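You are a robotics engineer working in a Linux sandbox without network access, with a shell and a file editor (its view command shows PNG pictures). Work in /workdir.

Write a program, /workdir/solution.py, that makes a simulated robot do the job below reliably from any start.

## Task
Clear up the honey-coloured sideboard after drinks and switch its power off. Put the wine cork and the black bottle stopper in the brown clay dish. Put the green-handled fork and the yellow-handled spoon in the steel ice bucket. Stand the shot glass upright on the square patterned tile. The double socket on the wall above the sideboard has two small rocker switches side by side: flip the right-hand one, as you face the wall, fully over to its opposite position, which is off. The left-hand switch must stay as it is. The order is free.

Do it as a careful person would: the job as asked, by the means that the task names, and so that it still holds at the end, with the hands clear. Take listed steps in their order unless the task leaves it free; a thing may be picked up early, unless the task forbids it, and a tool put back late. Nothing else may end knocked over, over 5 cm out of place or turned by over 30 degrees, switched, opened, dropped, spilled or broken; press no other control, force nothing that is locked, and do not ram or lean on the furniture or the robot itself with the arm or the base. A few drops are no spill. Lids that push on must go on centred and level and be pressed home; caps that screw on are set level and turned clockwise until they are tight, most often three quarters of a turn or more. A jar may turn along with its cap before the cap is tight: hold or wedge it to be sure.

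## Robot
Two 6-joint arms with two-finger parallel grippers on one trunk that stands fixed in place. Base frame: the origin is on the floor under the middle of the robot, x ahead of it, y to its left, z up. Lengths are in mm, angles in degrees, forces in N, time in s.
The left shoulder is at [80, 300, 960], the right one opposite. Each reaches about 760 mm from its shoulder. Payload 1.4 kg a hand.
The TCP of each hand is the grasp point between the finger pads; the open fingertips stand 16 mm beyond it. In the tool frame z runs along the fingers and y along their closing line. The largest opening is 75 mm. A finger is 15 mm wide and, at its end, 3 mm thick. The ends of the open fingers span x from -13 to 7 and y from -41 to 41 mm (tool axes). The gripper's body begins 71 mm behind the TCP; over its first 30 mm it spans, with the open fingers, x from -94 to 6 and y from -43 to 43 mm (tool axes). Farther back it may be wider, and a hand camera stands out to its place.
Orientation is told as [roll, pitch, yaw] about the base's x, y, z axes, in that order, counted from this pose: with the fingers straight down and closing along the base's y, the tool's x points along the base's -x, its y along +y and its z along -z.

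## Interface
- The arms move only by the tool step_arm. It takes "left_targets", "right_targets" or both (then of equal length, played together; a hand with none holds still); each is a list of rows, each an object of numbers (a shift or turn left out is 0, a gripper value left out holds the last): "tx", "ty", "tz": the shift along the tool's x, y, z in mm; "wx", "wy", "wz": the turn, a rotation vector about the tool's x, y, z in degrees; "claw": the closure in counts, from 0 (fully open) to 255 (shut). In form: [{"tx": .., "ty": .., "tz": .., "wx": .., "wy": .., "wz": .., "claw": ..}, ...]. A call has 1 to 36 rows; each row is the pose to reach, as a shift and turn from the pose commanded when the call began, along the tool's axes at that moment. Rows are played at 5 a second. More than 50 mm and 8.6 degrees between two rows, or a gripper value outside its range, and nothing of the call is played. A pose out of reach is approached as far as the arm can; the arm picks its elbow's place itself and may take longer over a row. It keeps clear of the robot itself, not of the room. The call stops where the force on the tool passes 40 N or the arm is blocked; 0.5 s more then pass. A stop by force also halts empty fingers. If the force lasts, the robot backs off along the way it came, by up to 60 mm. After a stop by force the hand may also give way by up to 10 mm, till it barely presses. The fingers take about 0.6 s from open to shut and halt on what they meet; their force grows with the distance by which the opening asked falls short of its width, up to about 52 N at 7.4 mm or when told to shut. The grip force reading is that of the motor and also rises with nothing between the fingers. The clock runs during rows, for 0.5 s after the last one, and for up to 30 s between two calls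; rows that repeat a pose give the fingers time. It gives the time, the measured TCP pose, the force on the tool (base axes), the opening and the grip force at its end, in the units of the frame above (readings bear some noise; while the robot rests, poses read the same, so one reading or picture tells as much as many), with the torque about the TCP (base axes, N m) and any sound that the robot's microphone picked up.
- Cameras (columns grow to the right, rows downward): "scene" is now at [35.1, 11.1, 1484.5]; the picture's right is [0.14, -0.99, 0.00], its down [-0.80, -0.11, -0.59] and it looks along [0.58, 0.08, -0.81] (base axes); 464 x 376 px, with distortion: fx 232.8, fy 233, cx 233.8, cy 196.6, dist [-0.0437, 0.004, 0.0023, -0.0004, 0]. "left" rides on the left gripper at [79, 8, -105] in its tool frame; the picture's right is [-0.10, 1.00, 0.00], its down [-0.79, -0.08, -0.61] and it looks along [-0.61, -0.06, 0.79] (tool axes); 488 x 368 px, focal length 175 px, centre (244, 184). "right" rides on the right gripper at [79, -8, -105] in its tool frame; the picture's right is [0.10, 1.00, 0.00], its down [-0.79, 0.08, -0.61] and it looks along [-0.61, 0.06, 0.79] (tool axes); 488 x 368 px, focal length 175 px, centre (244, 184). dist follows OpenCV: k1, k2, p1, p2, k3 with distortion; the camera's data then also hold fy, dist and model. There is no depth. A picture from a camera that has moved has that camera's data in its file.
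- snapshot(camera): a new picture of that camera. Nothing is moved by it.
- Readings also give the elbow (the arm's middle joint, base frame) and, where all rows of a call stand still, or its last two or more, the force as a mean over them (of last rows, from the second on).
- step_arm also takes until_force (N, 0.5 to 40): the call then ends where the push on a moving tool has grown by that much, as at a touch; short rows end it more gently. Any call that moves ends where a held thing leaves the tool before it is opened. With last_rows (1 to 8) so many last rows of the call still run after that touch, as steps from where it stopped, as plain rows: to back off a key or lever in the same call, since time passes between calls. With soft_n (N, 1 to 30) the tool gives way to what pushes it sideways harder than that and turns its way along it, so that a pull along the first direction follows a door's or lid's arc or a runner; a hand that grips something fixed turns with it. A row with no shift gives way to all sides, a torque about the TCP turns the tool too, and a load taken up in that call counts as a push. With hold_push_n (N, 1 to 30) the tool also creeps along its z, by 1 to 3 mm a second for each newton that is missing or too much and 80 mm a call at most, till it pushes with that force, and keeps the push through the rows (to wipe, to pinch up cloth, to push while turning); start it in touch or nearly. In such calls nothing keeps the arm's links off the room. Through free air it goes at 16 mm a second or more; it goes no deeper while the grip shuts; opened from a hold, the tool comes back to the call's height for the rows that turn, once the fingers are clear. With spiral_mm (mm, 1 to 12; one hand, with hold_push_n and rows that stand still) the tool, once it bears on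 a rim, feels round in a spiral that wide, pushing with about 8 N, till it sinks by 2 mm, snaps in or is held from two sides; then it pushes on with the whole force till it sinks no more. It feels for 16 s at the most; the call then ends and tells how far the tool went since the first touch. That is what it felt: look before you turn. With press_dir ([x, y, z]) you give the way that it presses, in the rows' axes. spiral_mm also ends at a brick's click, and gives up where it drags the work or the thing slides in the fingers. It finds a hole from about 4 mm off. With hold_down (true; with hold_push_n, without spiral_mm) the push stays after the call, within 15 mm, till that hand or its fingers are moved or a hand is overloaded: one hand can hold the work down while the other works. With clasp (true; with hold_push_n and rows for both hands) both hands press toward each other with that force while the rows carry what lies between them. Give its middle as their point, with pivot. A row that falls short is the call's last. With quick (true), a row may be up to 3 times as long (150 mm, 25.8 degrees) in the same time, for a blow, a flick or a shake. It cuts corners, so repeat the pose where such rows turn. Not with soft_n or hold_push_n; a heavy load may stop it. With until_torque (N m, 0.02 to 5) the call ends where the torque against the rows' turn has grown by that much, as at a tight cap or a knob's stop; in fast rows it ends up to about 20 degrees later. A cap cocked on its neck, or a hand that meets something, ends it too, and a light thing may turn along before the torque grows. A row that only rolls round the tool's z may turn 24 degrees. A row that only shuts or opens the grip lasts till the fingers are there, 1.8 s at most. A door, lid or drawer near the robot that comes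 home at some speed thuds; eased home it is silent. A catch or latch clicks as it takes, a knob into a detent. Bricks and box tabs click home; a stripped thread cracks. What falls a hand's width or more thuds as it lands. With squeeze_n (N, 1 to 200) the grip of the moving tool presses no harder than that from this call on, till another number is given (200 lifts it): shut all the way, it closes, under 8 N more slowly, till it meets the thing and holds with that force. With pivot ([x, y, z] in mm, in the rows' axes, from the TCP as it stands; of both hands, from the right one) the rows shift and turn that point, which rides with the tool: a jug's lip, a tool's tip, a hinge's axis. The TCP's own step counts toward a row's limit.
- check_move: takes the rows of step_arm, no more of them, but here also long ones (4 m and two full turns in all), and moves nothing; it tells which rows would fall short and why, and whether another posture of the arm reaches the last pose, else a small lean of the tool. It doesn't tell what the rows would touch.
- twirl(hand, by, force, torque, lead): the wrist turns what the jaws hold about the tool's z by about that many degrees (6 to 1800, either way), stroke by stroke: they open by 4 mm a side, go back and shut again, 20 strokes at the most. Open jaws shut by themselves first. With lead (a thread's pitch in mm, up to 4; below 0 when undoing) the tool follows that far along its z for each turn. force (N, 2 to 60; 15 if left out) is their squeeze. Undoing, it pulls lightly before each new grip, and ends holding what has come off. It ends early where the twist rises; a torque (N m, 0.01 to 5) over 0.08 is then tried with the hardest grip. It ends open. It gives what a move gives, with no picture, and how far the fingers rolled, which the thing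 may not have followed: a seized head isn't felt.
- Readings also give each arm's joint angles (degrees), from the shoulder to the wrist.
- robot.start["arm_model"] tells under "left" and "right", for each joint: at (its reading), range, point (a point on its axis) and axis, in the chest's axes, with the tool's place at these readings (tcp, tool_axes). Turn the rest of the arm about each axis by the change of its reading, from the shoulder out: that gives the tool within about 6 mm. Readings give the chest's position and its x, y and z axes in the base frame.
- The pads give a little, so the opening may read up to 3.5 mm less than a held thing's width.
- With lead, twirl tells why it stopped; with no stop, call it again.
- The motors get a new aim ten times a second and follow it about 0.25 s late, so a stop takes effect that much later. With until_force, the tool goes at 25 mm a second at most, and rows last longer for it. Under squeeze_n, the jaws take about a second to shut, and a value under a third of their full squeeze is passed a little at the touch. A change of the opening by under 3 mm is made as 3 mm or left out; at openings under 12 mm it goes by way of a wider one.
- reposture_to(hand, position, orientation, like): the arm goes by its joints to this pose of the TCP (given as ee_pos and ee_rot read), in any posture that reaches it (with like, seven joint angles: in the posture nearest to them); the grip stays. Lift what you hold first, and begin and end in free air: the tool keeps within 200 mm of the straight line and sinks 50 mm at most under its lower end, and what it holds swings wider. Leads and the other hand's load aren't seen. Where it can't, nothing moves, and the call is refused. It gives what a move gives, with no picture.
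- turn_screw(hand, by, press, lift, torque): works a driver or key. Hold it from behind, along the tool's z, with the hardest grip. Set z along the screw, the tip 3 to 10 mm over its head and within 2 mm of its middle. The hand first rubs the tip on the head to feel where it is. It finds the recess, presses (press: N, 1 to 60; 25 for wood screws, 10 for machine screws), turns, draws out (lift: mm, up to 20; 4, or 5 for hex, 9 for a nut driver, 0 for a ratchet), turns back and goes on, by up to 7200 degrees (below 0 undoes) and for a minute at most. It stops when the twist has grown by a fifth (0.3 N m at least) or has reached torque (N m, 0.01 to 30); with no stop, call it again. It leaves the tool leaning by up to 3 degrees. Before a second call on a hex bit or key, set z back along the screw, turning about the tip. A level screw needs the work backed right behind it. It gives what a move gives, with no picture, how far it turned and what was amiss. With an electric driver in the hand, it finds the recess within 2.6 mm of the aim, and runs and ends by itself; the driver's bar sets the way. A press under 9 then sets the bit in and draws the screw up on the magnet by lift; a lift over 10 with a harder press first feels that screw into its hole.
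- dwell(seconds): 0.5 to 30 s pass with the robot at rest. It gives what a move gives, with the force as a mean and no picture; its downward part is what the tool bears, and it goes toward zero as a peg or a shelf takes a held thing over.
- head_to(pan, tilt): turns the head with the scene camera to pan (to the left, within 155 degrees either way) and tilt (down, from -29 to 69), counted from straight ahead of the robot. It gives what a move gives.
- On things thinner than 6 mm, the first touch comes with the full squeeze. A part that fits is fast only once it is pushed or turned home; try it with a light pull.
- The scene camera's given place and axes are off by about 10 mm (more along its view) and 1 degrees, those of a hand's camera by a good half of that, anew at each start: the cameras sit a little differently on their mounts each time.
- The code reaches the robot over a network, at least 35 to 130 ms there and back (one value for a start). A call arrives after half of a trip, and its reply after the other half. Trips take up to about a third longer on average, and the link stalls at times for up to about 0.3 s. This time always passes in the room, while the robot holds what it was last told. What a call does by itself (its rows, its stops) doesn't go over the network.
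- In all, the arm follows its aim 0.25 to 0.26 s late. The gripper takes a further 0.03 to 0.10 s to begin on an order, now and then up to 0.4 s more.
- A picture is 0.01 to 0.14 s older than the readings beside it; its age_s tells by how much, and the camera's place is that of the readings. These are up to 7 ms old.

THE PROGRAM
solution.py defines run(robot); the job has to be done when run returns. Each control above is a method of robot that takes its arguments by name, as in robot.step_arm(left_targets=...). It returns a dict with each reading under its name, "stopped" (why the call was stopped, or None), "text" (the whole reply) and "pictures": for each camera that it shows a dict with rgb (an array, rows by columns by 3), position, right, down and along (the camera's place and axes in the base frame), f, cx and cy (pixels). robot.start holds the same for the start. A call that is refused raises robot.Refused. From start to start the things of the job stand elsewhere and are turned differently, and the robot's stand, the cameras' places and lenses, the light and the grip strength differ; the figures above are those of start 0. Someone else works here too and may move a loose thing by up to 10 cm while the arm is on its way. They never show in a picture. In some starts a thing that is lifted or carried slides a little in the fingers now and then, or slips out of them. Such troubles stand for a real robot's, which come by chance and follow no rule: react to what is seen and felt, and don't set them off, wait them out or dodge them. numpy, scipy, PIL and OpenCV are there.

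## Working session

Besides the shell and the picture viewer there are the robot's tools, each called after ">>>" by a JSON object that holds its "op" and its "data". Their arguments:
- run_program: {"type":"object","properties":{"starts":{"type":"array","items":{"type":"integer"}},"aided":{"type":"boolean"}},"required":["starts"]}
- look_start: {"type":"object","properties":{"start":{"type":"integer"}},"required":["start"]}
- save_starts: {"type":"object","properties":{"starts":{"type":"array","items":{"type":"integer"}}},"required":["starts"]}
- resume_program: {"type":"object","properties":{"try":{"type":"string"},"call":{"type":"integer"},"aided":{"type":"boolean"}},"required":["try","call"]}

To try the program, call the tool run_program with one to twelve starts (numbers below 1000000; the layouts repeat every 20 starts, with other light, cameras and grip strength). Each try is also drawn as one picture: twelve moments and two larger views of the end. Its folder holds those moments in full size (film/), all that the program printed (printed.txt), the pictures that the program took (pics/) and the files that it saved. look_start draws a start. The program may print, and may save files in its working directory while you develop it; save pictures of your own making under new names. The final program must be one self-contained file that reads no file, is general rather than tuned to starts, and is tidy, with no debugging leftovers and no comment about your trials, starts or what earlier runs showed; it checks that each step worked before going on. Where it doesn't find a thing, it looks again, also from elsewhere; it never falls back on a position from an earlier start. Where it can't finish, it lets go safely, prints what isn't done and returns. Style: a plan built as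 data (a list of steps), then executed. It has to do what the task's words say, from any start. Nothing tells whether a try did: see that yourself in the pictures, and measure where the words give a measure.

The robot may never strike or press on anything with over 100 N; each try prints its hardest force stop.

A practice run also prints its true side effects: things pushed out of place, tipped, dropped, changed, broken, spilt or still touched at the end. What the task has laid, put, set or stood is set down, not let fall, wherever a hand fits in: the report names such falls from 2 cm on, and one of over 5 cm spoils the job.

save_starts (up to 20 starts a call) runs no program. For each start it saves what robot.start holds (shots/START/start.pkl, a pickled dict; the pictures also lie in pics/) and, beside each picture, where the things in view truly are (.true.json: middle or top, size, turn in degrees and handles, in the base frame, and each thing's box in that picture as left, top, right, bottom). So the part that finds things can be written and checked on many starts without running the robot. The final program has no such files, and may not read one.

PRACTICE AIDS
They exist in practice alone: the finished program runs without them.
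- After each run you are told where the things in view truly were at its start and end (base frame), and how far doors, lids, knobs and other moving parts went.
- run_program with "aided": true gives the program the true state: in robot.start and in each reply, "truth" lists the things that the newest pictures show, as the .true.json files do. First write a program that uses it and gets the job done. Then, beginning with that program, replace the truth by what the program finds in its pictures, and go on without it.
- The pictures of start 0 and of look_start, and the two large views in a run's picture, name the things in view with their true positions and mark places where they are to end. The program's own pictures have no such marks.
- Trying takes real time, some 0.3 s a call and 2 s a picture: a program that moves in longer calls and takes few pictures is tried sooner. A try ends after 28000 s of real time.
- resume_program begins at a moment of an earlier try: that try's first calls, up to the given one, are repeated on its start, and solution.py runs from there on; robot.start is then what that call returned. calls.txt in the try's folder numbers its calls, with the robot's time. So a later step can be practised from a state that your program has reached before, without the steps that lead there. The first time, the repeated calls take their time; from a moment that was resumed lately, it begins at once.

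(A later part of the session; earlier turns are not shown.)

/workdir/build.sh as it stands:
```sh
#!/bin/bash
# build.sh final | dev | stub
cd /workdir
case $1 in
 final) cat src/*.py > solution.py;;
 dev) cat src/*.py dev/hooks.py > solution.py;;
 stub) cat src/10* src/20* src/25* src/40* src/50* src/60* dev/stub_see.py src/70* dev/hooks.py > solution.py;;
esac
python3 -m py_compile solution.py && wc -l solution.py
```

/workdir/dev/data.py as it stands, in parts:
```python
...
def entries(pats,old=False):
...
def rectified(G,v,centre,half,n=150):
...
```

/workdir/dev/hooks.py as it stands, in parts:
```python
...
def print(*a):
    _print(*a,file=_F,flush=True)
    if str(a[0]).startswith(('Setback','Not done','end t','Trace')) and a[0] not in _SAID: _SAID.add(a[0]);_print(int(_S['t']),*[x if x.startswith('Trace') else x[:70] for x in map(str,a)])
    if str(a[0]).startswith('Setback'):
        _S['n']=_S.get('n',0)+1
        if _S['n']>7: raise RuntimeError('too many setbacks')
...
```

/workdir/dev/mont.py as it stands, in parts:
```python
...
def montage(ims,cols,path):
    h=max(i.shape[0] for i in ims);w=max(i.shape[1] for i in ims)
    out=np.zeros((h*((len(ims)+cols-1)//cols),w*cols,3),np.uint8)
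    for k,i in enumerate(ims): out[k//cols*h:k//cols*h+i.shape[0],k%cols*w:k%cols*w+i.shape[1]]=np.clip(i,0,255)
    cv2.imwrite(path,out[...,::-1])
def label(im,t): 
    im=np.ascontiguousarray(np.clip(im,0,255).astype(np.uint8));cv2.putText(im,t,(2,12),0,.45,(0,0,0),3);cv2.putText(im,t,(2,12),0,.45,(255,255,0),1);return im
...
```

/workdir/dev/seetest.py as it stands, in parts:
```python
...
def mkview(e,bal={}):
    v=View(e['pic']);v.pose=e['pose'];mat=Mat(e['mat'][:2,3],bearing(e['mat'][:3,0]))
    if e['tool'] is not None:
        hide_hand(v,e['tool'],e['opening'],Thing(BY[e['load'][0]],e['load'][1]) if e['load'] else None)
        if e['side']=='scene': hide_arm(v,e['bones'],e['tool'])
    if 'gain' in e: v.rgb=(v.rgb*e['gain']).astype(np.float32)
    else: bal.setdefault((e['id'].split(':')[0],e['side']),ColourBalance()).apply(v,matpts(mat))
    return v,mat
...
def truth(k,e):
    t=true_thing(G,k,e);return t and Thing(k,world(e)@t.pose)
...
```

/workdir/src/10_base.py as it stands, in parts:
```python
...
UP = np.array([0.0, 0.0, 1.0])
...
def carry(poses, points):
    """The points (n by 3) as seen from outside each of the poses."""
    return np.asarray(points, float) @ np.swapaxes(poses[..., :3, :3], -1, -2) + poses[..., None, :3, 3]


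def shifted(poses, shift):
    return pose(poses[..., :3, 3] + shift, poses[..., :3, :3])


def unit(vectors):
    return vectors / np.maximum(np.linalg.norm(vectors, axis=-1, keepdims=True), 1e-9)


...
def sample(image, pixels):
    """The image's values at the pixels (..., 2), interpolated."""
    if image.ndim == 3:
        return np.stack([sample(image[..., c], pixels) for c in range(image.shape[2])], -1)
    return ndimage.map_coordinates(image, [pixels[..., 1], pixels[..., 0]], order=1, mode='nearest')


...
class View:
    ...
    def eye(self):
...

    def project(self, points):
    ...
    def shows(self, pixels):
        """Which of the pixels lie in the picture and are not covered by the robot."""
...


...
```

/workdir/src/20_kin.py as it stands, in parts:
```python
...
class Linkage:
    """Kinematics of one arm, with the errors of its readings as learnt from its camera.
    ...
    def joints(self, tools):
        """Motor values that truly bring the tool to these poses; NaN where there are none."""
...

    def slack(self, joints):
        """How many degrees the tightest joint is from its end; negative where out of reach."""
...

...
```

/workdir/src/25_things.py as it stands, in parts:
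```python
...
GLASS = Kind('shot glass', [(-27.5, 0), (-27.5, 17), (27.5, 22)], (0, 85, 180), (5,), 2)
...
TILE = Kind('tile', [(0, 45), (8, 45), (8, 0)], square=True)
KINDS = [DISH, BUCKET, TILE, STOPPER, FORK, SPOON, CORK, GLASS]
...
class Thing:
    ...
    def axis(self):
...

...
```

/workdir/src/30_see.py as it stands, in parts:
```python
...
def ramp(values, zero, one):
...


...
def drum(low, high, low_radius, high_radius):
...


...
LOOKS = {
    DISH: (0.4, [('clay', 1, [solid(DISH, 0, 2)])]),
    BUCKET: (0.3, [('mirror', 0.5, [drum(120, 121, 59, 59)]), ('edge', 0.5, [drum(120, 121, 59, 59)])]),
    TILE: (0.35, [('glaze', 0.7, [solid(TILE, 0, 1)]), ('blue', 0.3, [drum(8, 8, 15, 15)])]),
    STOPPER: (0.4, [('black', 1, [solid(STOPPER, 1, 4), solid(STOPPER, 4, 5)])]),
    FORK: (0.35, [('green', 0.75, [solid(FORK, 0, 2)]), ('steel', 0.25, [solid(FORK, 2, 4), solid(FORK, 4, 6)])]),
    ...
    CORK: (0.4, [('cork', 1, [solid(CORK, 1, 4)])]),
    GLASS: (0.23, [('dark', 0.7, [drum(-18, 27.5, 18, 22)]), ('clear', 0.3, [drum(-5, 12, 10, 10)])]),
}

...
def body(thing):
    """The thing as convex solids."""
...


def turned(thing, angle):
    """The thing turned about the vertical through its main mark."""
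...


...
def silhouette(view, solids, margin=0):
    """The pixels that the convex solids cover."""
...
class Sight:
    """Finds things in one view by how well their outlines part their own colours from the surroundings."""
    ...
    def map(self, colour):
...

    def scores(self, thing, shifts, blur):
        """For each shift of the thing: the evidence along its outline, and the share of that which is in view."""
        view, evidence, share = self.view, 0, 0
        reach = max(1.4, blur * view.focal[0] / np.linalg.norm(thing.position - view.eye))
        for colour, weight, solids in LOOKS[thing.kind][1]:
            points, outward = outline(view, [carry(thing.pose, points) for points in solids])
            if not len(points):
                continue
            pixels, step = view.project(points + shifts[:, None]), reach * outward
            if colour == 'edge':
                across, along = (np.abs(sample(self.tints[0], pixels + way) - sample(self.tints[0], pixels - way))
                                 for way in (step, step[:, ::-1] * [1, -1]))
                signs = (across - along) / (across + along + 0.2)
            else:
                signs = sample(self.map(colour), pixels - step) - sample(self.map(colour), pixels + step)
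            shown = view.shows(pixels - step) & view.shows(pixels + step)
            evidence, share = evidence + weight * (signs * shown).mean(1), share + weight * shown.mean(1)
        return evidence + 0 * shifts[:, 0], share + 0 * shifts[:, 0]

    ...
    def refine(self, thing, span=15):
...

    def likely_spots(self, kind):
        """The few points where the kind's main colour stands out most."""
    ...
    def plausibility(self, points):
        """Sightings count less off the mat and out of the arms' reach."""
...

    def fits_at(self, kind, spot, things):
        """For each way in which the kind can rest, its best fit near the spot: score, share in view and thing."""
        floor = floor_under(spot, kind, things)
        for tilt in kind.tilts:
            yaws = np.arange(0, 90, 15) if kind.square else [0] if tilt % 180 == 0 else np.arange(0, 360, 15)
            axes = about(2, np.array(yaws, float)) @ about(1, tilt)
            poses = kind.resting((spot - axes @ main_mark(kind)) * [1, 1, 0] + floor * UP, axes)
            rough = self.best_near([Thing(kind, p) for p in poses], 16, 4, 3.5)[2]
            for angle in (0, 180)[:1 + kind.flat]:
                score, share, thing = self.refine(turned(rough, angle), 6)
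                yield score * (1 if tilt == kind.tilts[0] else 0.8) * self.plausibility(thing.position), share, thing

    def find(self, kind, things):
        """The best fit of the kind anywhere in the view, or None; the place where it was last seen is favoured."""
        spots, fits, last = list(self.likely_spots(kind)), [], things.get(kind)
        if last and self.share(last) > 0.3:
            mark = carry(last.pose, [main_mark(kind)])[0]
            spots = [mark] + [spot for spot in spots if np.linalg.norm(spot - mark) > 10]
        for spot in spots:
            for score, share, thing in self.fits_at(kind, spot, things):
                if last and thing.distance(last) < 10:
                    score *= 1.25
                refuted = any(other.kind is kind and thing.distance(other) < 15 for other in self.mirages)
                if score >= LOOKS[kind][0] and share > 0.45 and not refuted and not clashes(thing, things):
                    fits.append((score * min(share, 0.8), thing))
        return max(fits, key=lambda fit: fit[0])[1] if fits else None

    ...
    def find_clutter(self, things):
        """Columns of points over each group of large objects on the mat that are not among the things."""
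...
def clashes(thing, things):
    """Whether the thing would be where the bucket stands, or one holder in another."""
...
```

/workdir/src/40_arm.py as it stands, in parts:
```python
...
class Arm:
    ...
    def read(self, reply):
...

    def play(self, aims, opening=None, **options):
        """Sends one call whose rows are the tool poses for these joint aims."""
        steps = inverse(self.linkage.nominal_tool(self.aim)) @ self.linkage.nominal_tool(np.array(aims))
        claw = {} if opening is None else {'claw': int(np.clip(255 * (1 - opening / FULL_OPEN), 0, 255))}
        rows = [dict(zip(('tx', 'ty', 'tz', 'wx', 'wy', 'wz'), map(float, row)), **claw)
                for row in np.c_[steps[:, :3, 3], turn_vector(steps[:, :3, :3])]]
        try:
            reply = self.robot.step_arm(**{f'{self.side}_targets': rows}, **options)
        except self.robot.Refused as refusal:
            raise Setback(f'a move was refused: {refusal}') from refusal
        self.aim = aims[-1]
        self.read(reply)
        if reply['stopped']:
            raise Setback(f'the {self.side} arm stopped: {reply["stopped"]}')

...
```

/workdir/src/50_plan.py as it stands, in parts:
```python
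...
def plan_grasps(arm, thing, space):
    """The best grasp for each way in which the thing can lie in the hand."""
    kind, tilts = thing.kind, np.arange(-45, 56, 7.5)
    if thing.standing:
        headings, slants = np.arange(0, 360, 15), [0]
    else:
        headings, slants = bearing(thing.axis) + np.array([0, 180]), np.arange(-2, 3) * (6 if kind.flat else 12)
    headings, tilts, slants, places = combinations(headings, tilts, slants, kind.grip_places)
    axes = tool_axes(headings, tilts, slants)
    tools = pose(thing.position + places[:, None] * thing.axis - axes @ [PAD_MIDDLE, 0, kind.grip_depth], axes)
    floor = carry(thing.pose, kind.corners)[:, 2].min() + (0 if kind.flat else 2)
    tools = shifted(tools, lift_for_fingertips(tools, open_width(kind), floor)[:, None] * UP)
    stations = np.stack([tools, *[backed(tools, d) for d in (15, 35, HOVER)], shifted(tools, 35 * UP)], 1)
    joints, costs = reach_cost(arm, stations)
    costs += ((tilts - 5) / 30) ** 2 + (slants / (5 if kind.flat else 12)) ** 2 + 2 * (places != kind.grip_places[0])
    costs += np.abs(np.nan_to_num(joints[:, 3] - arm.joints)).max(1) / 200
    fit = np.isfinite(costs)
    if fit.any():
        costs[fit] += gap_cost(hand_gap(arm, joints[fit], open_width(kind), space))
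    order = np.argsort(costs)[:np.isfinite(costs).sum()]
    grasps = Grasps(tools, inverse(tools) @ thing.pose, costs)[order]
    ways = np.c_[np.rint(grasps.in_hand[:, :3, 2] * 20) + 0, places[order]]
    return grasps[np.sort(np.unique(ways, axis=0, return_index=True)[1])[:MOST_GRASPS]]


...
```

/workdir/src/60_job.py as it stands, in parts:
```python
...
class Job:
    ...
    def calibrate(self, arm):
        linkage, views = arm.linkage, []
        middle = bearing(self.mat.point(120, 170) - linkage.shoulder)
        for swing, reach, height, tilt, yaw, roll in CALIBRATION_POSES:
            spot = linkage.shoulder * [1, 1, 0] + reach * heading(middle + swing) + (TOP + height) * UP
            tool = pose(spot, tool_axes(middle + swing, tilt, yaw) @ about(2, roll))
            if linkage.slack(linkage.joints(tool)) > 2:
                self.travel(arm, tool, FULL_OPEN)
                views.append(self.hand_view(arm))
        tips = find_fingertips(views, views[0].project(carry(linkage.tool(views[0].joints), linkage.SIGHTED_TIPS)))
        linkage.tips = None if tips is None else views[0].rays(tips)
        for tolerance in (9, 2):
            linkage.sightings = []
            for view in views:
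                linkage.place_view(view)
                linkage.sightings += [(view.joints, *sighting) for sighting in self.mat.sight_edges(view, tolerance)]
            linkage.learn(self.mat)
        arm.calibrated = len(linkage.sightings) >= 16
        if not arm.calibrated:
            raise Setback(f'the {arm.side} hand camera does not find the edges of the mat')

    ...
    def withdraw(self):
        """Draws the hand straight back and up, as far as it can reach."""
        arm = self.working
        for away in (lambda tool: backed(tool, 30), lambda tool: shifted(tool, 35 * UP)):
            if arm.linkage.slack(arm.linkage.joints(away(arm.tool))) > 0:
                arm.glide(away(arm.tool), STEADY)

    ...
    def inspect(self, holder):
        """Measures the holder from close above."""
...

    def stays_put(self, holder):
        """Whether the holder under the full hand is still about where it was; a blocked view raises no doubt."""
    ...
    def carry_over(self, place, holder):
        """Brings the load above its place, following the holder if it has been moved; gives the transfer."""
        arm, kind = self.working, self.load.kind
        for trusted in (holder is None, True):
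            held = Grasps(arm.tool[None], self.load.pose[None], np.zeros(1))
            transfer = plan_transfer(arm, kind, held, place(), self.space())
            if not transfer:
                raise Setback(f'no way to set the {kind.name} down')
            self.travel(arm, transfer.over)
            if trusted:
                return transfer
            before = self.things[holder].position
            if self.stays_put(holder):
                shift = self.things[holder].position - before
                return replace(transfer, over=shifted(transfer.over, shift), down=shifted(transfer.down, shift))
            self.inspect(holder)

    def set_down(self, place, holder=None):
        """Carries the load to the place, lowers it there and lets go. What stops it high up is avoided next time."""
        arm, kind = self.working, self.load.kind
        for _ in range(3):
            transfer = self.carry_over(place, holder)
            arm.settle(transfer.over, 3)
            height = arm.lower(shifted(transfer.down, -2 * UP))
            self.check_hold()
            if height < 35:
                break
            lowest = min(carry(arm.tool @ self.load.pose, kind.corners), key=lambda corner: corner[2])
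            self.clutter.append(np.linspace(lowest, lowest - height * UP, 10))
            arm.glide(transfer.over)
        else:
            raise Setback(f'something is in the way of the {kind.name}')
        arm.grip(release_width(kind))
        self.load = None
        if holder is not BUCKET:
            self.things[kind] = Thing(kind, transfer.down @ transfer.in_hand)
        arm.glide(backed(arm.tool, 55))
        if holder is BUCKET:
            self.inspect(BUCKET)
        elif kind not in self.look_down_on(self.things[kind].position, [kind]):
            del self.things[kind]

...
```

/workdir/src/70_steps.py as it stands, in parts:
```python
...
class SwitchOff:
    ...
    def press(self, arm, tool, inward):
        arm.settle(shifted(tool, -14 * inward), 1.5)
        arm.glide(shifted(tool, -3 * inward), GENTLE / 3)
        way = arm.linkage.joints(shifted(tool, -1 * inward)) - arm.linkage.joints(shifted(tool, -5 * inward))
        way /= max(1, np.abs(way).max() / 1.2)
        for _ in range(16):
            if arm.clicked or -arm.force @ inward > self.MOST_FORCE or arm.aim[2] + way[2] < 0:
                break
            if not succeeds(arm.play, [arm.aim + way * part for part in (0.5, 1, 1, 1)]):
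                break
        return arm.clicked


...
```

```bash
cd /workdir && python3 - <<'E'
p='src/30_see.py';s=open(p).read()
old=s[s.index("            for angle in (0, 180)[:1 + kind.flat]:"):s.index("    def find(self, kind, things)")]
new='''            score, share, thing = self.refine(rough, 6)
            if kind.flat and self.is_reversed(thing, things.get(kind)):
                score, share, thing = self.refine(turned(thing, 180), 3)
            yield score * (1 if tilt == kind.tilts[0] else 0.8) * self.plausibility(thing.position), share, thing

    def is_reversed(self, piece, last):
        """Whether the head of a piece of cutlery is at the other end: not on bare mat, and else as it was last."""
        head = piece.kind.surface[piece.kind.surface[:, 2] > 20] * [0, 0.7, 1]
        pixels = self.view.project(carry(np.array([piece.pose, turned(piece, 180).pose]), head))
        bare = ((1 - sample(self.map('steel'), pixels)) * self.view.shows(pixels)).mean(1)
        return bare[0] - bare[1] > (0.2 * piece.axis @ last.axis if last else 0)

'''
s=s.replace(old,new);open(p,'w').write(s)
E
cd dev; export OMP_NUM_THREADS=1 OPENBLAS_NUM_THREADS=1; cat headtest.py; cat > t28.py <<'E'
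from seetest import *
np.set_printoptions(legacy='1.25')
o=[]
for e in entries(['009*','01[01]*']):
    if e['side']=='scene' or 'shot glass' not in e.get('followed',[])+e.get('sought',[]): continue
    v,mat=mkview(e);S=Sight(v,mat);tr=truth(GLASS,e)
    if not tr.standing: continue
    sc,sh,t=S.refine(tr);w=v.eye-tr.position
    o.append((round(sc,2),e['id'],(t.position-tr.position)[:2].round(),int(np.degrees(np.arcsin(unit(w)[2]))),int(np.linalg.norm(w)),round(sh,2),'shot glass' in e['seen']))
for x in sorted(o,key=lambda x:x[0]): print(*x)
E
python3 t28.py
```

```text
from seetest import *
from multiprocessing import Pool
def cases(pats,shots=True):
    last=None
    for e in entries(pats):
        if e['side']!='scene' or e['mat'] is None or e['tool'] is not None or 'gain' not in e: continue
        key=[(n,np.round(np.array(t['centre'])/8).tolist()) for n,t in sorted(e['truth'].items()) if n in TN.values()]
        if key==last or e['truth'].get('ice bucket',{'tilt':0})['tilt']>10 or np.allclose(e['pose'],View(e['pic']).stated): continue
        last=key;v,mat=mkview(e);yield v,mat,{k:e[k] for k in('truth','id','mat')}
    if shots: yield from shot_views()
def one(c):
    v,mat,e=c;i=e['id'];R=[]
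    S=Sight(copy.deepcopy(v),mat);vis={k:S.share(t) for k in KINDS for t in [truth(k,e)] if t}
    cl=S.find_clutter(S.measure({},FLOORS));v.hidden|=silhouette(v,cl,2);S=Sight(v,mat);found={}
    for k in KINDS:
        tr=truth(k,e);gone=tr is None or inbucket(k,e)
        near=lambda t:not gone and np.linalg.norm((t.position-tr.position)[:2])<(70 if k.flat else 25)
        if k is GLASS and DISH in found: v.hidden|=silhouette(v,body(found[DISH]),1)
        if k in ONLY:
            F=[(sc,sh,t) for sp in S.likely_spots(k) for sc,sh,t in S.fits_at(k,sp,found) if sh>.45 and not clashes(t,found)]
            good=max([f[0] for f in F if near(f[2])],default=0);bad=max([f[0] for f in F if not near(f[2])],default=0)
        t=S.find(k,found) if k in ONLY else None if gone else tr
        if t:
            found[k]=t
            if k not in(DISH,TILE): v.hidden|=silhouette(v,body(t))
        if k not in ONLY: continue
        what='ok';d,a=np.zeros(3),0
        if t and not near(t): what='FALSE'
        elif not t: what='MISS' if not gone and vis[k]>.8 else 'none'
        else:
            d,a=err(t,tr)
            what='TILT' if t.standing!=tr.standing or (t.standing and t.axis[2]*tr.axis[2]<0) else 'FLIP' if abs(a)>90 else 'ok'
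        R.append((k.name,i,what,good if not gone and vis[k]>.8 else np.nan,bad,np.hypot(*d[:2]),abs(a)))
    c=v.project(mat.point(170,300)).astype(int);z=2
    return R,label(draw(v,found.values(),z=z)[max(c[1]-55,0)*z:(c[1]+50)*z,max(c[0]-110,0)*z:(c[0]+100)*z],i)
ONLY=[k for k in KINDS if len(sys.argv)<3 or any(a in k.name for a in sys.argv[2:])]
if __name__=='__main__':
    with Pool(2) as p: out=p.map(one,list(cases(sys.argv[1].split(','))))
    P=lambda x,p:np.nanpercentile(x,p).round(2);print(len(out))
    for k in ONLY:
        r=[x for R,_ in out for x in R if x[0]==k.name];ok=np.array([x[5:] for x in r if x[2]=='ok']);A=np.array([x[3:5] for x in r])
        print(k.name.ljust(15),len(ok),'true',P(A[:,0],[0,5,10,50]),'false',P(A[:,1],[50,95,100]),'d',P(ok[:,0],[50,95,100]),'a',P(ok[:,1],[50,95]),' '.join(f'{x[1]}:{x[2]}' for x in r if x[2] not in('ok','none'))[:330])
    bad=[im for R,im in out if any(x[2] not in('ok','none') for x in R)]
    if bad: montage(bad[::max(len(bad)//9,1)][:9],3,'/workdir/view/m.png')
0.16 009s5:46 [-8.  4.] 34 181 1.0 False
0.17 011s4:47 [-4.  4.] 31 160 1.0 True
0.19 010s6:52 [-2.  6.] 28 207 1.0 True
0.19 011s12:44 [2. 2.] 39 161 1.0 False
0.2 011s12:47 [0. 1.] 39 160 1.0 True
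0.21 011s12:43 [5. 2.] 45 193 1.0 True
0.23 010s6:53 [3. 0.] 21 174 1.0 True
0.23 010s8:48 [4. 0.] 23 171 1.0 True
0.23 011s12:46 [4. 3.] 44 198 1.0 True
0.25 009s7:58 [-2. -2.] 29 189 1.0 True
0.25 009s7:60 [-2. -1.] 29 190 1.0 True
0.26 010s3:51 [4. 0.] 38 154 1.0 True
0.26 011s0:44 [ 4. -1.] 39 156 1.0 True
0.26 011s0:46 [2. 1.] 72 175 1.0 True
0.27 009s7:63 [ 1. -0.] 27 180 1.0 True
0.27 010s17:50 [2. 1.] 74 180 1.0 True
0.27 010s8:47 [4. 1.] 29 202 1.0 True
0.27 011s0:43 [ 2. -1.] 44 193 1.0 True
0.28 009s5:43 [4. 0.] 37 192 1.0 True
0.28 011s10:50 [4. 0.] 32 156 1.0 True
0.28 011s4:46 [ 4. -2.] 36 194 1.0 True
0.29 009s17:69 [3. 0.] 54 191 1.0 True
0.29 011s4:49 [2. 2.] 75 178 1.0 True
0.3 009s5:44 [1. 2.] 31 157 1.0 True
0.3 009s7:61 [1. 2.] 23 159 1.0 True
0.3 010s3:53 [1. 2.] 72 175 1.0 True
0.3 010s6:55 [0. 4.] 69 220 1.0 True
0.3 011s9:54 [2. 0.] 39 163 1.0 True
0.31 010s3:50 [4. 1.] 43 193 1.0 True
0.31 010s7:44 [2. 1.] 38 156 1.0 True
0.31 011s10:49 [4. 0.] 38 192 1.0 True
0.31 011s11:47 [1. 3.] 61 186 1.0 True
0.31 011s9:53 [2. 0.] 44 201 1.0 True
0.32 009s17:67 [2. 0.] 51 168 1.0 True
0.32 010s1:44 [3. 0.] 41 154 1.0 True
0.33 009s2:48 [2. 2.] 53 160 1.0 True
0.33 010s7:46 [1. 1.] 71 179 1.0 True
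0.33 011s11:48 [2. 2.] 54 154 1.0 True
0.34 009s2:47 [1. 1.] 60 193 1.0 True
0.34 010s17:48 [ 2. -0.] 51 169 1.0 True
0.34 010s7:43 [4. 0.] 42 200 1.0 True
0.35 009s17:66 [2. 0.] 57 202 1.0 True
0.35 009s2:50 [4. 2.] 59 179 1.0 True
0.35 010s17:47 [ 2. -0.] 57 203 1.0 True
0.35 011s12:49 [1. 2.] 74 177 1.0 True
0.35 011s9:56 [0. 0.] 71 177 1.0 True
0.36 010s1:43 [ 2. -2.] 46 189 1.0 True
0.37 011s11:50 [2. 3.] 74 177 1.0 True
0.38 010s1:46 [0. 2.] 71 178 1.0 True
0.41 010s8:50 [2. 2.] 70 220 1.0 True
0.41 011s10:52 [2. 0.] 71 179 1.0 True
```

```bash
cd /workdir/dev; export OMP_NUM_THREADS=1 OPENBLAS_NUM_THREADS=1; cat > t29.py <<'E'
from seetest import *
ids='009s5:46 011s4:47 010s6:52 011s12:44 010s6:53 010s8:48 009s7:58 011s0:46 010s17:50 009s7:63 011s10:50 009s17:66 010s6:55 011s11:50'.split();ims=[]
for e in entries(['009*','01[01]*']):
    if e['id'] in ids:
        v,mat=mkview(e);tr=truth(GLASS,e);im,proj,el=rectified(G,v,tr.position,48,160);ims.append(label(im,e['id']))
montage(ims,7,'/workdir/view/m.png')
E
python3 t29.py
```

```text
(no output)
```

View /workdir/view/m.png

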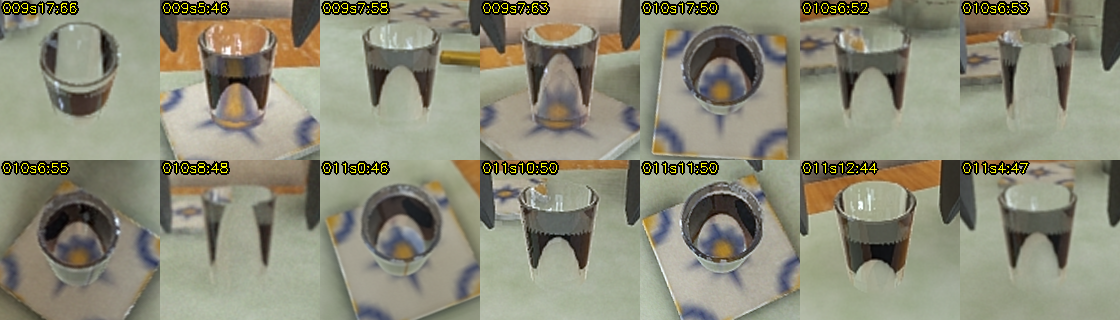

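```bash
cd /workdir && python3 - <<'E'
p='src/30_see.py';s=open(p).read()
s=s.replace('''            shown = view.shows(pixels - step) & view.shows(pixels + step)
''','''            if colour == 'dark walls':
                upward = unit(np.diff(view.project(carry(thing.pose, [-UP, UP])), axis=0))[0]
                signs *= 1.75 - 1.5 * (outward @ upward) ** 2
            shown = view.shows(pixels - step) & view.shows(pixels + step)
''')
open(p,'w').write(s)
E
cd dev; export OMP_NUM_THREADS=1 OPENBLAS_NUM_THREADS=1; cat > t30.py <<'E'
from seetest import *
from multiprocessing import Pool
import headtest
np.set_printoptions(legacy='1.25')
D=drum(-18,27.5,18,22);C=drum(-5,12,10,10)
V={'old':[('dark',.7,[D]),('clear',.3,[C])],'w':[('dark walls',.7,[D]),('clear',.3,[C])],'w8':[('dark walls',.85,[D]),('clear',.15,[C])],
 'we':[('dark walls',.55,[D]),('clear',.2,[C]),('edge',.25,[drum(27,27.5,22,22)])]}
def cases():
    for e in entries(['009*','01[01]*']):
        if e['side']!='scene' and 'shot glass' in e.get('followed',[])+e.get('sought',[]): yield *mkview(e),{k:e[k] for k in('truth','id','mat','clutter')}
    for v,m,e in headtest.cases(['009*','01[01]*']): yield v,m,e
def one(c):
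    v,mat,e=c;tr=truth(GLASS,e)
    if tr is None or not tr.standing: return None
    known={k:truth(k,e) for k in KINDS if k is not GLASS and truth(k,e)};head=v.eye[2]>1400
    S=Sight(copy.deepcopy(v),mat)
    v.hidden|=silhouette(v,S.find_clutter(known) if head else e['clutter'],2);S=Sight(v,mat)
    if S.share(tr)<.8: return None
    for k,t in known.items():
        if k is not TILE: v.hidden|=silhouette(v,body(t),1)
    o=[]
    for n,m in V.items():
        LOOKS[GLASS]=(0,m);F=[f for sp in [tr.position,*S.likely_spots(GLASS)] for f in S.fits_at(GLASS,sp,known) if f[1]>.45 and not clashes(f[2],known)]
        near=lambda t:np.linalg.norm((t.position-tr.position)[:2])<25
        g=max([f for f in F if near(f[2])],key=lambda f:f[0],default=(0,0,tr))
        o.append((g[0],max([f[0] for f in F if not near(f[2])],default=0),np.linalg.norm((g[2].position-tr.position)[:2]),g[2].axis[2]<.9))
    return e['id'],head,np.array(o)
if __name__=='__main__':
    with Pool(2) as p: R=[r for r in p.imap(one,cases()) if r]
    for head in(True,False):
        A=np.array([r[2] for r in R if r[1]==head]);print('head' if head else 'hand',len(A))
        for i,n in enumerate(V): print('  ',n,'true',np.percentile(A[:,i,0],[0,5,10,50]),'false',np.percentile(A[:,i,1],[50,90,100]),'margin',np.percentile(A[:,i,0]-A[:,i,1],[0,5,10]),'err',np.percentile(A[:,i,2],[50,90,100]),'tilt',A[:,i,3].sum())
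E
time python3 t30.py x
```

```text
head 138
   old true [0.28 0.32 0.41 0.53] false [0.19 0.24 0.38] margin [0.02 0.11 0.23] err [ 4.62 11.74 17.7 ] tilt 0.0
   w true [0.36 0.44 0.52 0.61] false [0.21 0.31 0.41] margin [0.07 0.18 0.27] err [ 4.27 10.44 18.2 ] tilt 0.0
   w8 true [0.45 0.52 0.56 0.66] false [0.24 0.37 0.48] margin [0.11 0.19 0.27] err [ 3.05  8.9  16.62] tilt 0.0
   we true [0.33 0.43 0.5  0.58] false [0.2  0.37 0.39] margin [0.05 0.15 0.15] err [ 2.69  8.9  16.76] tilt 0.0
hand 51
   old true [0.19 0.2  0.22 0.3 ] false [0.13 0.2  0.35] margin [-0.14  0.02  0.03] err [ 2.94  4.12 10.18] tilt 3.0
   w true [0.28 0.34 0.37 0.45] false [0.19 0.24 0.32] margin [0.12 0.15 0.15] err [2.74 4.27 5.5 ] tilt 0.0
   w8 true [0.29 0.35 0.4  0.52] false [0.21 0.28 0.39] margin [0.11 0.12 0.17] err [2.92 4.27 4.92] tilt 0.0
   we true [0.31 0.36 0.37 0.43] false [0.15 0.22 0.29] margin [0.15 0.18 0.2 ] err [2.69 4.27 6.5 ] tilt 0.0
real	3m45.402s
user	7m22.950s
sys	0m1.635s
```

```bash
cd /workdir && python3 - <<'E'
p='src/30_see.py';s=open(p).read()
s=s.replace("""    GLASS: (0.23, [('dark', 0.7, [drum(-18, 27.5, 18, 22)]), ('clear', 0.3, [drum(-5, 12, 10, 10)])]),
""","""    GLASS: (0.3, [('dark walls', 0.55, [drum(-18, 27.5, 18, 22)]), ('clear', 0.2, [drum(-5, 12, 10, 10)]),
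                  ('edge', 0.25, [drum(27, 27.5, 22, 22)])]),
""")
open(p,'w').write(s)
p='src/50_plan.py';s=open(p).read()
s=s.replace("""    costs += np.abs(np.nan_to_num(joints[:, 3] - arm.joints)).max(1) / 200
""","""    detours = np.abs(np.nan_to_num(joints[:, 3] - arm.joints)).max(1)
    costs += detours / 200 - 3 * ramp(detours, 14, 4)
""")
open(p,'w').write(s)
p='src/60_job.py';s=open(p).read()
old=s[s.index("            before = self.things[holder].position\n"):s.index("    def set_down(")]
new='''            before = self.things[holder].position
            if not self.stays_put(holder):
                self.inspect(holder)
                continue
            over, down = shifted(np.array([transfer.over, transfer.down]), self.things[holder].position - before)
            if arm.reaches(over) and arm.reaches(down):
                return replace(transfer, over=over, down=down)

'''
s=s.replace(old,new)
s=s.replace("if arm.linkage.slack(arm.linkage.joints(away(arm.tool))) > 0:","if arm.reaches(away(arm.tool)):")
s=s.replace("if linkage.slack(linkage.joints(tool)) > 2:","if arm.reaches(tool):")
open(p,'w').write(s)
p='src/40_arm.py';s=open(p).read()
s=s.replace('''    def play(self''','''    def reaches(self, tool):
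        return self.linkage.slack(self.linkage.joints(tool)) > 1.5

    def play(self''',1)
open(p,'w').write(s)
p='src/70_steps.py';s=open(p).read()
s=s.replace("arm.linkage.joints(shifted(tool, -1 * inward)) - arm.linkage.joints(shifted(tool, -5 * inward))","arm.linkage.joints(shifted(tool, -2 * inward)) - arm.linkage.joints(shifted(tool, -5 * inward))")
s=s.replace("for _ in range(16):","for _ in range(22):")
open(p,'w').write(s)
E
grep -n "def body" -A5 src/30_see.py
./build.sh dev
```

```text
68:def body(thing):
69-    """The thing as convex solids."""
70-    if thing.kind is BUCKET:
71-        return [carry(thing.pose, drum(0, 117, 40, 58))]
72-    return [carry(thing.pose, points) for _, _, solids in LOOKS[thing.kind][1] for points in solids]
73-
1959 solution.py
```

>>> {"op": "run_program", "data": {"starts": [13,14,15,16,18,19], "aided": true}}

```text
start 13: the program ran to its end; ended at 440 s after 229 calls; force stops 1, the hardest at 40 N; side effects: none; picture: runs/013_start13/film.png
truly, at the start (base frame, mm): wine cork middle [450.0, -168.0, 774.0], turned 0.0 degrees; clay cazuela middle [587.0, -125.0, 780.0], turned -3.0 degrees; bottle stopper middle [475.0, -56.0, 783.0], turned -36.0 degrees; tapas fork middle [365.0, -52.0, 767.0], turned -108.0 degrees; ice bucket middle [552.0, 87.0, 822.0], turned 9.0 degrees; coffee spoon middle [430.0, 102.0, 767.0], turned 90.0 degrees; shot glass middle [408.0, 226.0, 791.0], turned -29.0 degrees; tile coaster middle [571.0, 249.0, 767.0], turned -140.0 degrees; fourth socket switch middle [729.0, -165.0, 1067.0], turned to 7.0 degrees (shut -7.0, open 7.0); third socket switch middle [729.0, -135.0, 1067.0], turned to -7.0 degrees (shut -7.0, open 7.0); green table protector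 middle [476.0, 407.0, 761.0], turned 0.0 degrees; bar drawer middle [458.0, 430.0, 623.0], slid to 0.0 (shut 0.0, open 291.0); red painted cup middle [595.0, 532.0, 813.0], turned 0.0 degrees; ceramic globe lantern middle [525.0, 637.0, 868.0], turned 0.0 degrees; picnic drawer middle [458.0, 20.0, 623.0], slid to 0.0 (shut 0.0, open 291.0)
truly, at the end (base frame, mm): wine cork middle [588.0, -151.0, 780.0], turned 60.0 degrees; clay cazuela middle [587.0, -125.0, 780.0], turned -3.0 degrees; bottle stopper middle [587.0, -99.0, 789.0], turned -37.0 degrees; tapas fork middle [557.0, 90.0, 825.0], turned -144.0 degrees; ice bucket middle [552.0, 87.0, 822.0], turned 9.0 degrees; coffee spoon middle [542.0, 91.0, 829.0], turned 134.0 degrees; shot glass middle [568.0, 249.0, 799.0], turned -15.0 degrees; tile coaster middle [571.0, 249.0, 767.0], turned -140.0 degrees; fourth socket switch middle [729.0, -165.0, 1067.0], turned to -7.0 degrees (shut -7.0, open 7.0); third socket switch middle [729.0, -135.0, 1067.0], turned to -7.0 degrees (shut -7.0, open 7.0); citronella candle middle [378.0, 677.0, 816.0], turned 0.0 degrees; ceramic globe lantern middle [525.0, 637.0, 868.0], turned 0.0 degrees; green table protector middle [476.0, 407.0, 761.0], turned 0.0 degrees
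truly, parts that move: fourth socket switch turns from -7 (shut) to 7 (open) degrees: 7 at the start, -7 to 7 on the way, -7 at the end; third socket switch turns from -7 (shut) to 7 (open) degrees: -7 at the start, -7 to -7 on the way, -7 at the end; bar drawer slides from 0 (shut) to 291 (open) mm: 0 at the start, 0 to 0 on the way, 0 at the end; picnic drawer slides from 0 (shut) to 291 (open) mm: 0 at the start, 0 to 0 on the way, 0 at the end; picnic cupboard bolt slides from 0 (shut) to 24 (open) mm: 0 at the start, 0 to 0 on the way, 0 at the end; bar cupboard bolt slides from 0 (shut) to 24 (open) mm: 0 at the start, 0 to 0 on the way, 0 at the end
428 Setback: the right arm stopped: stopped in row 4 (right hand): the for
439 end t 439.4 cpu 50

start 14: the program ran to its end; ended at 411 s after 214 calls; force stops 0; side effects: none; picture: runs/013_start14/film.png
truly, at the start (base frame, mm): wine cork middle [500.0, -220.0, 774.0], turned 0.0 degrees; clay cazuela middle [640.0, -180.0, 780.0], turned 0.0 degrees; bottle stopper middle [500.0, -130.0, 783.0], turned 0.0 degrees; tapas fork middle [460.0, -40.0, 767.0], turned 90.0 degrees; ice bucket middle [620.0, 20.0, 822.0], turned 0.0 degrees; coffee spoon middle [480.0, 50.0, 767.0], turned 90.0 degrees; shot glass middle [480.0, 140.0, 791.0], turned 0.0 degrees; tile coaster middle [600.0, 190.0, 767.0], turned 0.0 degrees; green table protector middle [526.0, 355.0, 761.0], turned 0.0 degrees; bar drawer middle [508.0, 280.0, 623.0], slid to 0.0 (shut 0.0, open 291.0); red painted cup middle [645.0, 480.0, 813.0], turned 0.0 degrees; picnic drawer middle [508.0, -130.0, 623.0], slid to 0.0 (shut 0.0, open 291.0); citronella candle middle [428.0, 625.0, 816.0], turned 0.0 degrees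; ceramic globe lantern middle [575.0, 585.0, 868.0], turned 0.0 degrees
truly, at the end (base frame, mm): wine cork middle [636.0, -155.0, 780.0], turned -1.0 degrees; clay cazuela middle [640.0, -180.0, 780.0], turned 0.0 degrees; bottle stopper middle [641.0, -206.0, 789.0], turned -16.0 degrees; tapas fork middle [628.0, 15.0, 824.0], turned 162.0 degrees; ice bucket middle [624.0, 19.0, 822.0], turned 0.0 degrees; coffee spoon middle [656.0, 18.0, 833.0], turned 165.0 degrees; shot glass middle [597.0, 192.0, 799.0], turned 14.0 degrees; tile coaster middle [600.0, 190.0, 767.0], turned 0.0 degrees; fourth socket switch middle [779.0, -315.0, 1067.0], turned to -7.0 degrees (shut -7.0, open 7.0); third socket switch middle [779.0, -285.0, 1067.0], turned to -7.0 degrees (shut -7.0, open 7.0); citronella candle middle [428.0, 625.0, 816.0], turned 0.0 degrees; ceramic globe lantern middle [575.0, 585.0, 868.0], turned 0.0 degrees
truly, parts that move: bar drawer slides from 0 (shut) to 291 (open) mm: 0 at the start, 0 to 0 on the way, 0 at the end; picnic drawer slides from 0 (shut) to 291 (open) mm: 0 at the start, 0 to 0 on the way, 0 at the end; fourth socket switch turns from -7 (shut) to 7 (open) degrees: 7 at the start, -7 to 7 on the way, -7 at the end; third socket switch turns from -7 (shut) to 7 (open) degrees: -7 at the start, -7 to -7 on the way, -7 at the end; picnic cupboard bolt slides from 0 (shut) to 24 (open) mm: 0 at the start, 0 to 0 on the way, 0 at the end; bar cupboard bolt slides from 0 (shut) to 24 (open) mm: 0 at the start, 0 to 0 on the way, 0 at the end
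410 end t 410.4 cpu 50

start 15: the program ran to its end; ended at 406 s after 223 calls; force stops 0; side effects: none; picture: runs/013_start15/film.png
truly, at the start (base frame, mm): wine cork middle [450.0, -324.0, 774.0], turned 0.0 degrees; clay cazuela middle [590.0, -284.0, 780.0], turned 0.0 degrees; bottle stopper middle [463.0, -202.0, 783.0], turned 45.0 degrees; tapas fork middle [422.0, -77.0, 767.0], turned -80.0 degrees; ice bucket middle [553.0, -98.0, 822.0], turned 4.0 degrees; coffee spoon middle [370.0, -143.0, 767.0], turned 88.0 degrees; shot glass middle [499.0, 17.0, 791.0], turned 14.0 degrees; tile coaster middle [465.0, 134.0, 767.0], turned -15.0 degrees; green table protector middle [476.0, 251.0, 761.0], turned 0.0 degrees; ceramic globe lantern middle [525.0, 481.0, 868.0], turned 0.0 degrees; red painted cup middle [595.0, 376.0, 813.0], turned 0.0 degrees; citronella candle middle [378.0, 521.0, 816.0], turned 0.0 degrees; bar drawer middle [458.0, 330.0, 623.0], slid to 0.0 (shut 0.0, open 291.0); picnic drawer middle [458.0, -80.0, 623.0], slid to 0.0 (shut 0.0, open 291.0); copper wine rack middle [505.0, 668.0, 945.0], turned 18.0 degrees; crianza wine bottle middle [482.0, 661.0, 948.0], turned 23.0 degrees
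truly, at the end (base frame, mm): wine cork middle [590.0, -312.0, 780.0], turned 61.0 degrees; clay cazuela middle [593.0, -286.0, 780.0], turned 1.0 degrees; bottle stopper middle [591.0, -260.0, 789.0], turned 33.0 degrees; tapas fork middle [557.0, -93.0, 824.0], turned -157.0 degrees; ice bucket middle [553.0, -98.0, 822.0], turned 4.0 degrees; coffee spoon middle [581.0, -104.0, 828.0], turned -146.0 degrees; shot glass middle [465.0, 135.0, 799.0], turned 44.0 degrees; tile coaster middle [465.0, 134.0, 767.0], turned -15.0 degrees; citronella candle middle [378.0, 521.0, 816.0], turned 0.0 degrees; copper wine rack middle [505.0, 668.0, 945.0], turned 18.0 degrees; reserva wine bottle middle [482.0, 661.0, 1039.0], turned 19.0 degrees; ceramic globe lantern middle [525.0, 481.0, 868.0], turned 0.0 degrees; crianza wine bottle middle [482.0, 661.0, 949.0], turned 21.0 degrees; garnacha wine bottle middle [482.0, 661.0, 859.0], turned 21.0 degrees
truly, parts that move: bar drawer slides from 0 (shut) to 291 (open) mm: 0 at the start, 0 to 0 on the way, 0 at the end; picnic drawer slides from 0 (shut) to 291 (open) mm: 0 at the start, 0 to 0 on the way, 0 at the end; third socket switch turns from -7 (shut) to 7 (open) degrees: -7 at the start, -7 to -7 on the way, -7 at the end; fourth socket switch turns from -7 (shut) to 7 (open) degrees: 7 at the start, -7 to 7 on the way, -7 at the end
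406 end t 406.3 cpu 53

start 16: the program ran to its end; ended at 420 s after 230 calls; force stops 0; side effects: none; picture: runs/013_start16/film.png
truly, at the start (base frame, mm): wine cork middle [513.0, -175.0, 774.0], turned 123.0 degrees; clay cazuela middle [640.0, -236.0, 780.0], turned 0.0 degrees; bottle stopper middle [424.0, -250.0, 783.0], turned -64.0 degrees; tapas fork middle [460.0, -96.0, 767.0], turned 90.0 degrees; ice bucket middle [605.0, -45.0, 822.0], turned -118.0 degrees; coffee spoon middle [480.0, -6.0, 767.0], turned 90.0 degrees; shot glass middle [470.0, 110.0, 791.0], turned 74.0 degrees; tile coaster middle [512.0, 207.0, 767.0], turned 102.0 degrees; fourth socket switch middle [779.0, -315.0, 1067.0], turned to 7.0 degrees (shut -7.0, open 7.0); third socket switch middle [779.0, -285.0, 1067.0], turned to -7.0 degrees (shut -7.0, open 7.0); green table protector middle [526.0, 299.0, 761.0], turned 0.0 degrees; citronella candle middle [428.0, 569.0, 816.0], turned 0.0 degrees; bar drawer middle [508.0, 280.0, 623.0], slid to 0.0 (shut 0.0, open 291.0); red painted cup middle [645.0, 424.0, 813.0], turned 0.0 degrees; ceramic globe lantern middle [575.0, 529.0, 868.0], turned 0.0 degrees; picnic drawer middle [508.0, -130.0, 623.0], slid to 0.0 (shut 0.0, open 291.0)
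truly, at the end (base frame, mm): wine cork middle [642.0, -261.0, 780.0], turned -165.0 degrees; clay cazuela middle [640.0, -236.0, 780.0], turned 0.0 degrees; bottle stopper middle [637.0, -212.0, 789.0], turned -64.0 degrees; tapas fork middle [611.0, -41.0, 825.0], turned -159.0 degrees; ice bucket middle [605.0, -45.0, 822.0], turned -118.0 degrees; coffee spoon middle [632.0, -52.0, 828.0], turned -149.0 degrees; shot glass middle [511.0, 207.0, 799.0], turned 90.0 degrees; tile coaster middle [512.0, 207.0, 767.0], turned 102.0 degrees; fourth socket switch middle [779.0, -315.0, 1067.0], turned to -7.0 degrees (shut -7.0, open 7.0); third socket switch middle [779.0, -285.0, 1067.0], turned to -7.0 degrees (shut -7.0, open 7.0); citronella candle middle [428.0, 569.0, 816.0], turned 0.0 degrees; ceramic globe lantern middle [575.0, 529.0, 868.0], turned 0.0 degrees
truly, parts that move: fourth socket switch turns from -7 (shut) to 7 (open) degrees: 7 at the start, -7 to 7 on the way, -7 at the end; third socket switch turns from -7 (shut) to 7 (open) degrees: -7 at the start, -7 to -7 on the way, -7 at the end; bar drawer slides from 0 (shut) to 291 (open) mm: 0 at the start, 0 to 0 on the way, 0 at the end; picnic drawer slides from 0 (shut) to 291 (open) mm: 0 at the start, 0 to 0 on the way, 0 at the end; picnic cupboard bolt slides from 0 (shut) to 24 (open) mm: 0 at the start, 0 to 0 on the way, 0 at the end; bar cupboard bolt slides from 0 (shut) to 24 (open) mm: 0 at the start, 0 to 0 on the way, 0 at the end
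420 end t 420.1 cpu 52

start 18: the program ran to its end; ended at 446 s after 237 calls; force stops 0; side effects: none; picture: runs/013_start18/film.png
truly, at the start (base frame, mm): wine cork middle [450.0, -203.0, 774.0], turned 0.0 degrees; clay cazuela middle [590.0, -163.0, 780.0], turned 0.0 degrees; bottle stopper middle [462.0, -55.0, 783.0], turned -7.0 degrees; tapas fork middle [358.0, -17.0, 767.0], turned -100.0 degrees; ice bucket middle [585.0, 0.0, 822.0], turned 90.0 degrees; coffee spoon middle [465.0, 53.0, 767.0], turned 68.0 degrees; shot glass middle [406.0, 305.0, 791.0], turned 14.0 degrees; tile coaster middle [513.0, 233.0, 767.0], turned 123.0 degrees; fourth socket switch middle [729.0, -115.0, 1067.0], turned to 7.0 degrees (shut -7.0, open 7.0); third socket switch middle [729.0, -85.0, 1067.0], turned to -7.0 degrees (shut -7.0, open 7.0); green table protector middle [476.0, 372.0, 761.0], turned 0.0 degrees; red painted cup middle [595.0, 497.0, 813.0], turned 0.0 degrees; bar drawer middle [458.0, 480.0, 623.0], slid to 0.0 (shut 0.0, open 291.0); ceramic globe lantern middle [525.0, 602.0, 868.0], turned 0.0 degrees; picnic drawer middle [458.0, 70.0, 623.0], slid to 0.0 (shut 0.0, open 291.0)
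truly, at the end (base frame, mm): wine cork middle [585.0, -137.0, 780.0], turned 0.0 degrees; clay cazuela middle [590.0, -163.0, 780.0], turned 0.0 degrees; bottle stopper middle [589.0, -188.0, 789.0], turned -6.0 degrees; tapas fork middle [596.0, -2.0, 825.0], turned -147.0 degrees; ice bucket middle [585.0, 0.0, 822.0], turned 90.0 degrees; coffee spoon middle [578.0, -10.0, 824.0], turned 126.0 degrees; shot glass middle [513.0, 233.0, 799.0], turned -1.0 degrees; tile coaster middle [513.0, 233.0, 767.0], turned 123.0 degrees; fourth socket switch middle [729.0, -115.0, 1067.0], turned to -7.0 degrees (shut -7.0, open 7.0); third socket switch middle [729.0, -85.0, 1067.0], turned to -7.0 degrees (shut -7.0, open 7.0); citronella candle middle [378.0, 642.0, 816.0], turned 0.0 degrees; ceramic globe lantern middle [525.0, 602.0, 868.0], turned 0.0 degrees; copper wine rack middle [505.0, 789.0, 945.0], turned 18.0 degrees
truly, parts that move: fourth socket switch turns from -7 (shut) to 7 (open) degrees: 7 at the start, -7 to 7 on the way, -7 at the end; third socket switch turns from -7 (shut) to 7 (open) degrees: -7 at the start, -7 to -7 on the way, -7 at the end; bar drawer slides from 0 (shut) to 291 (open) mm: 0 at the start, 0 to 0 on the way, 0 at the end; picnic drawer slides from 0 (shut) to 291 (open) mm: 0 at the start, 0 to 0 on the way, 0 at the end
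109 Setback: the fork has moved
445 end t 445.4 cpu 56

start 19: the program ran to its end; ended at 429 s after 226 calls; force stops 0; side effects: none; picture: runs/013_start19/film.png
truly, at the start (base frame, mm): wine cork middle [524.0, -160.0, 774.0], turned -151.0 degrees; clay cazuela middle [655.0, -130.0, 780.0], turned 0.0 degrees; bottle stopper middle [514.0, 2.0, 783.0], turned -2.0 degrees; tapas fork middle [464.0, -75.0, 767.0], turned 83.0 degrees; ice bucket middle [642.0, 56.0, 822.0], turned 64.0 degrees; coffee spoon middle [495.0, 100.0, 767.0], turned 90.0 degrees; shot glass middle [502.0, 250.0, 791.0], turned 172.0 degrees; tile coaster middle [598.0, 228.0, 767.0], turned -107.0 degrees; green table protector middle [541.0, 405.0, 761.0], turned 0.0 degrees; bar drawer middle [558.0, 330.0, 623.0], slid to 0.0 (shut 0.0, open 291.0); red painted cup middle [660.0, 530.0, 813.0], turned 0.0 degrees; picnic drawer middle [558.0, -80.0, 623.0], slid to 0.0 (shut 0.0, open 291.0); citronella candle middle [443.0, 675.0, 816.0], turned 0.0 degrees; ceramic globe lantern middle [590.0, 635.0, 868.0], turned 0.0 degrees
truly, at the end (base frame, mm): wine cork middle [653.0, -105.0, 780.0], turned -179.0 degrees; clay cazuela middle [655.0, -130.0, 780.0], turned 0.0 degrees; bottle stopper middle [655.0, -155.0, 789.0], turned -19.0 degrees; tapas fork middle [660.0, 73.0, 830.0], turned -86.0 degrees; ice bucket middle [642.0, 56.0, 822.0], turned 64.0 degrees; coffee spoon middle [647.0, 45.0, 821.0], turned 161.0 degrees; shot glass middle [597.0, 229.0, 799.0], turned 173.0 degrees; tile coaster middle [598.0, 228.0, 767.0], turned -107.0 degrees; fourth socket switch middle [829.0, -265.0, 1067.0], turned to -7.0 degrees (shut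 -7.0, open 7.0); third socket switch middle [829.0, -235.0, 1067.0], turned to -7.0 degrees (shut -7.0, open 7.0); citronella candle middle [443.0, 675.0, 816.0], turned 0.0 degrees
truly, parts that move: bar drawer slides from 0 (shut) to 291 (open) mm: 0 at the start, 0 to 0 on the way, 0 at the end; picnic drawer slides from 0 (shut) to 291 (open) mm: 0 at the start, 0 to 0 on the way, 0 at the end; third socket switch turns from -7 (shut) to 7 (open) degrees: -7 at the start, -7 to -7 on the way, -7 at the end; fourth socket switch turns from -7 (shut) to 7 (open) degrees: 7 at the start, -7 to 7 on the way, -7 at the end; picnic cupboard bolt slides from 0 (shut) to 24 (open) mm: 0 at the start, 0 to 0 on the way, 0 at the end; bar cupboard bolt slides from 0 (shut) to 24 (open) mm: 0 at the start, 0 to 0 on the way, 0 at the end
429 end t 429.1 cpu 53
```

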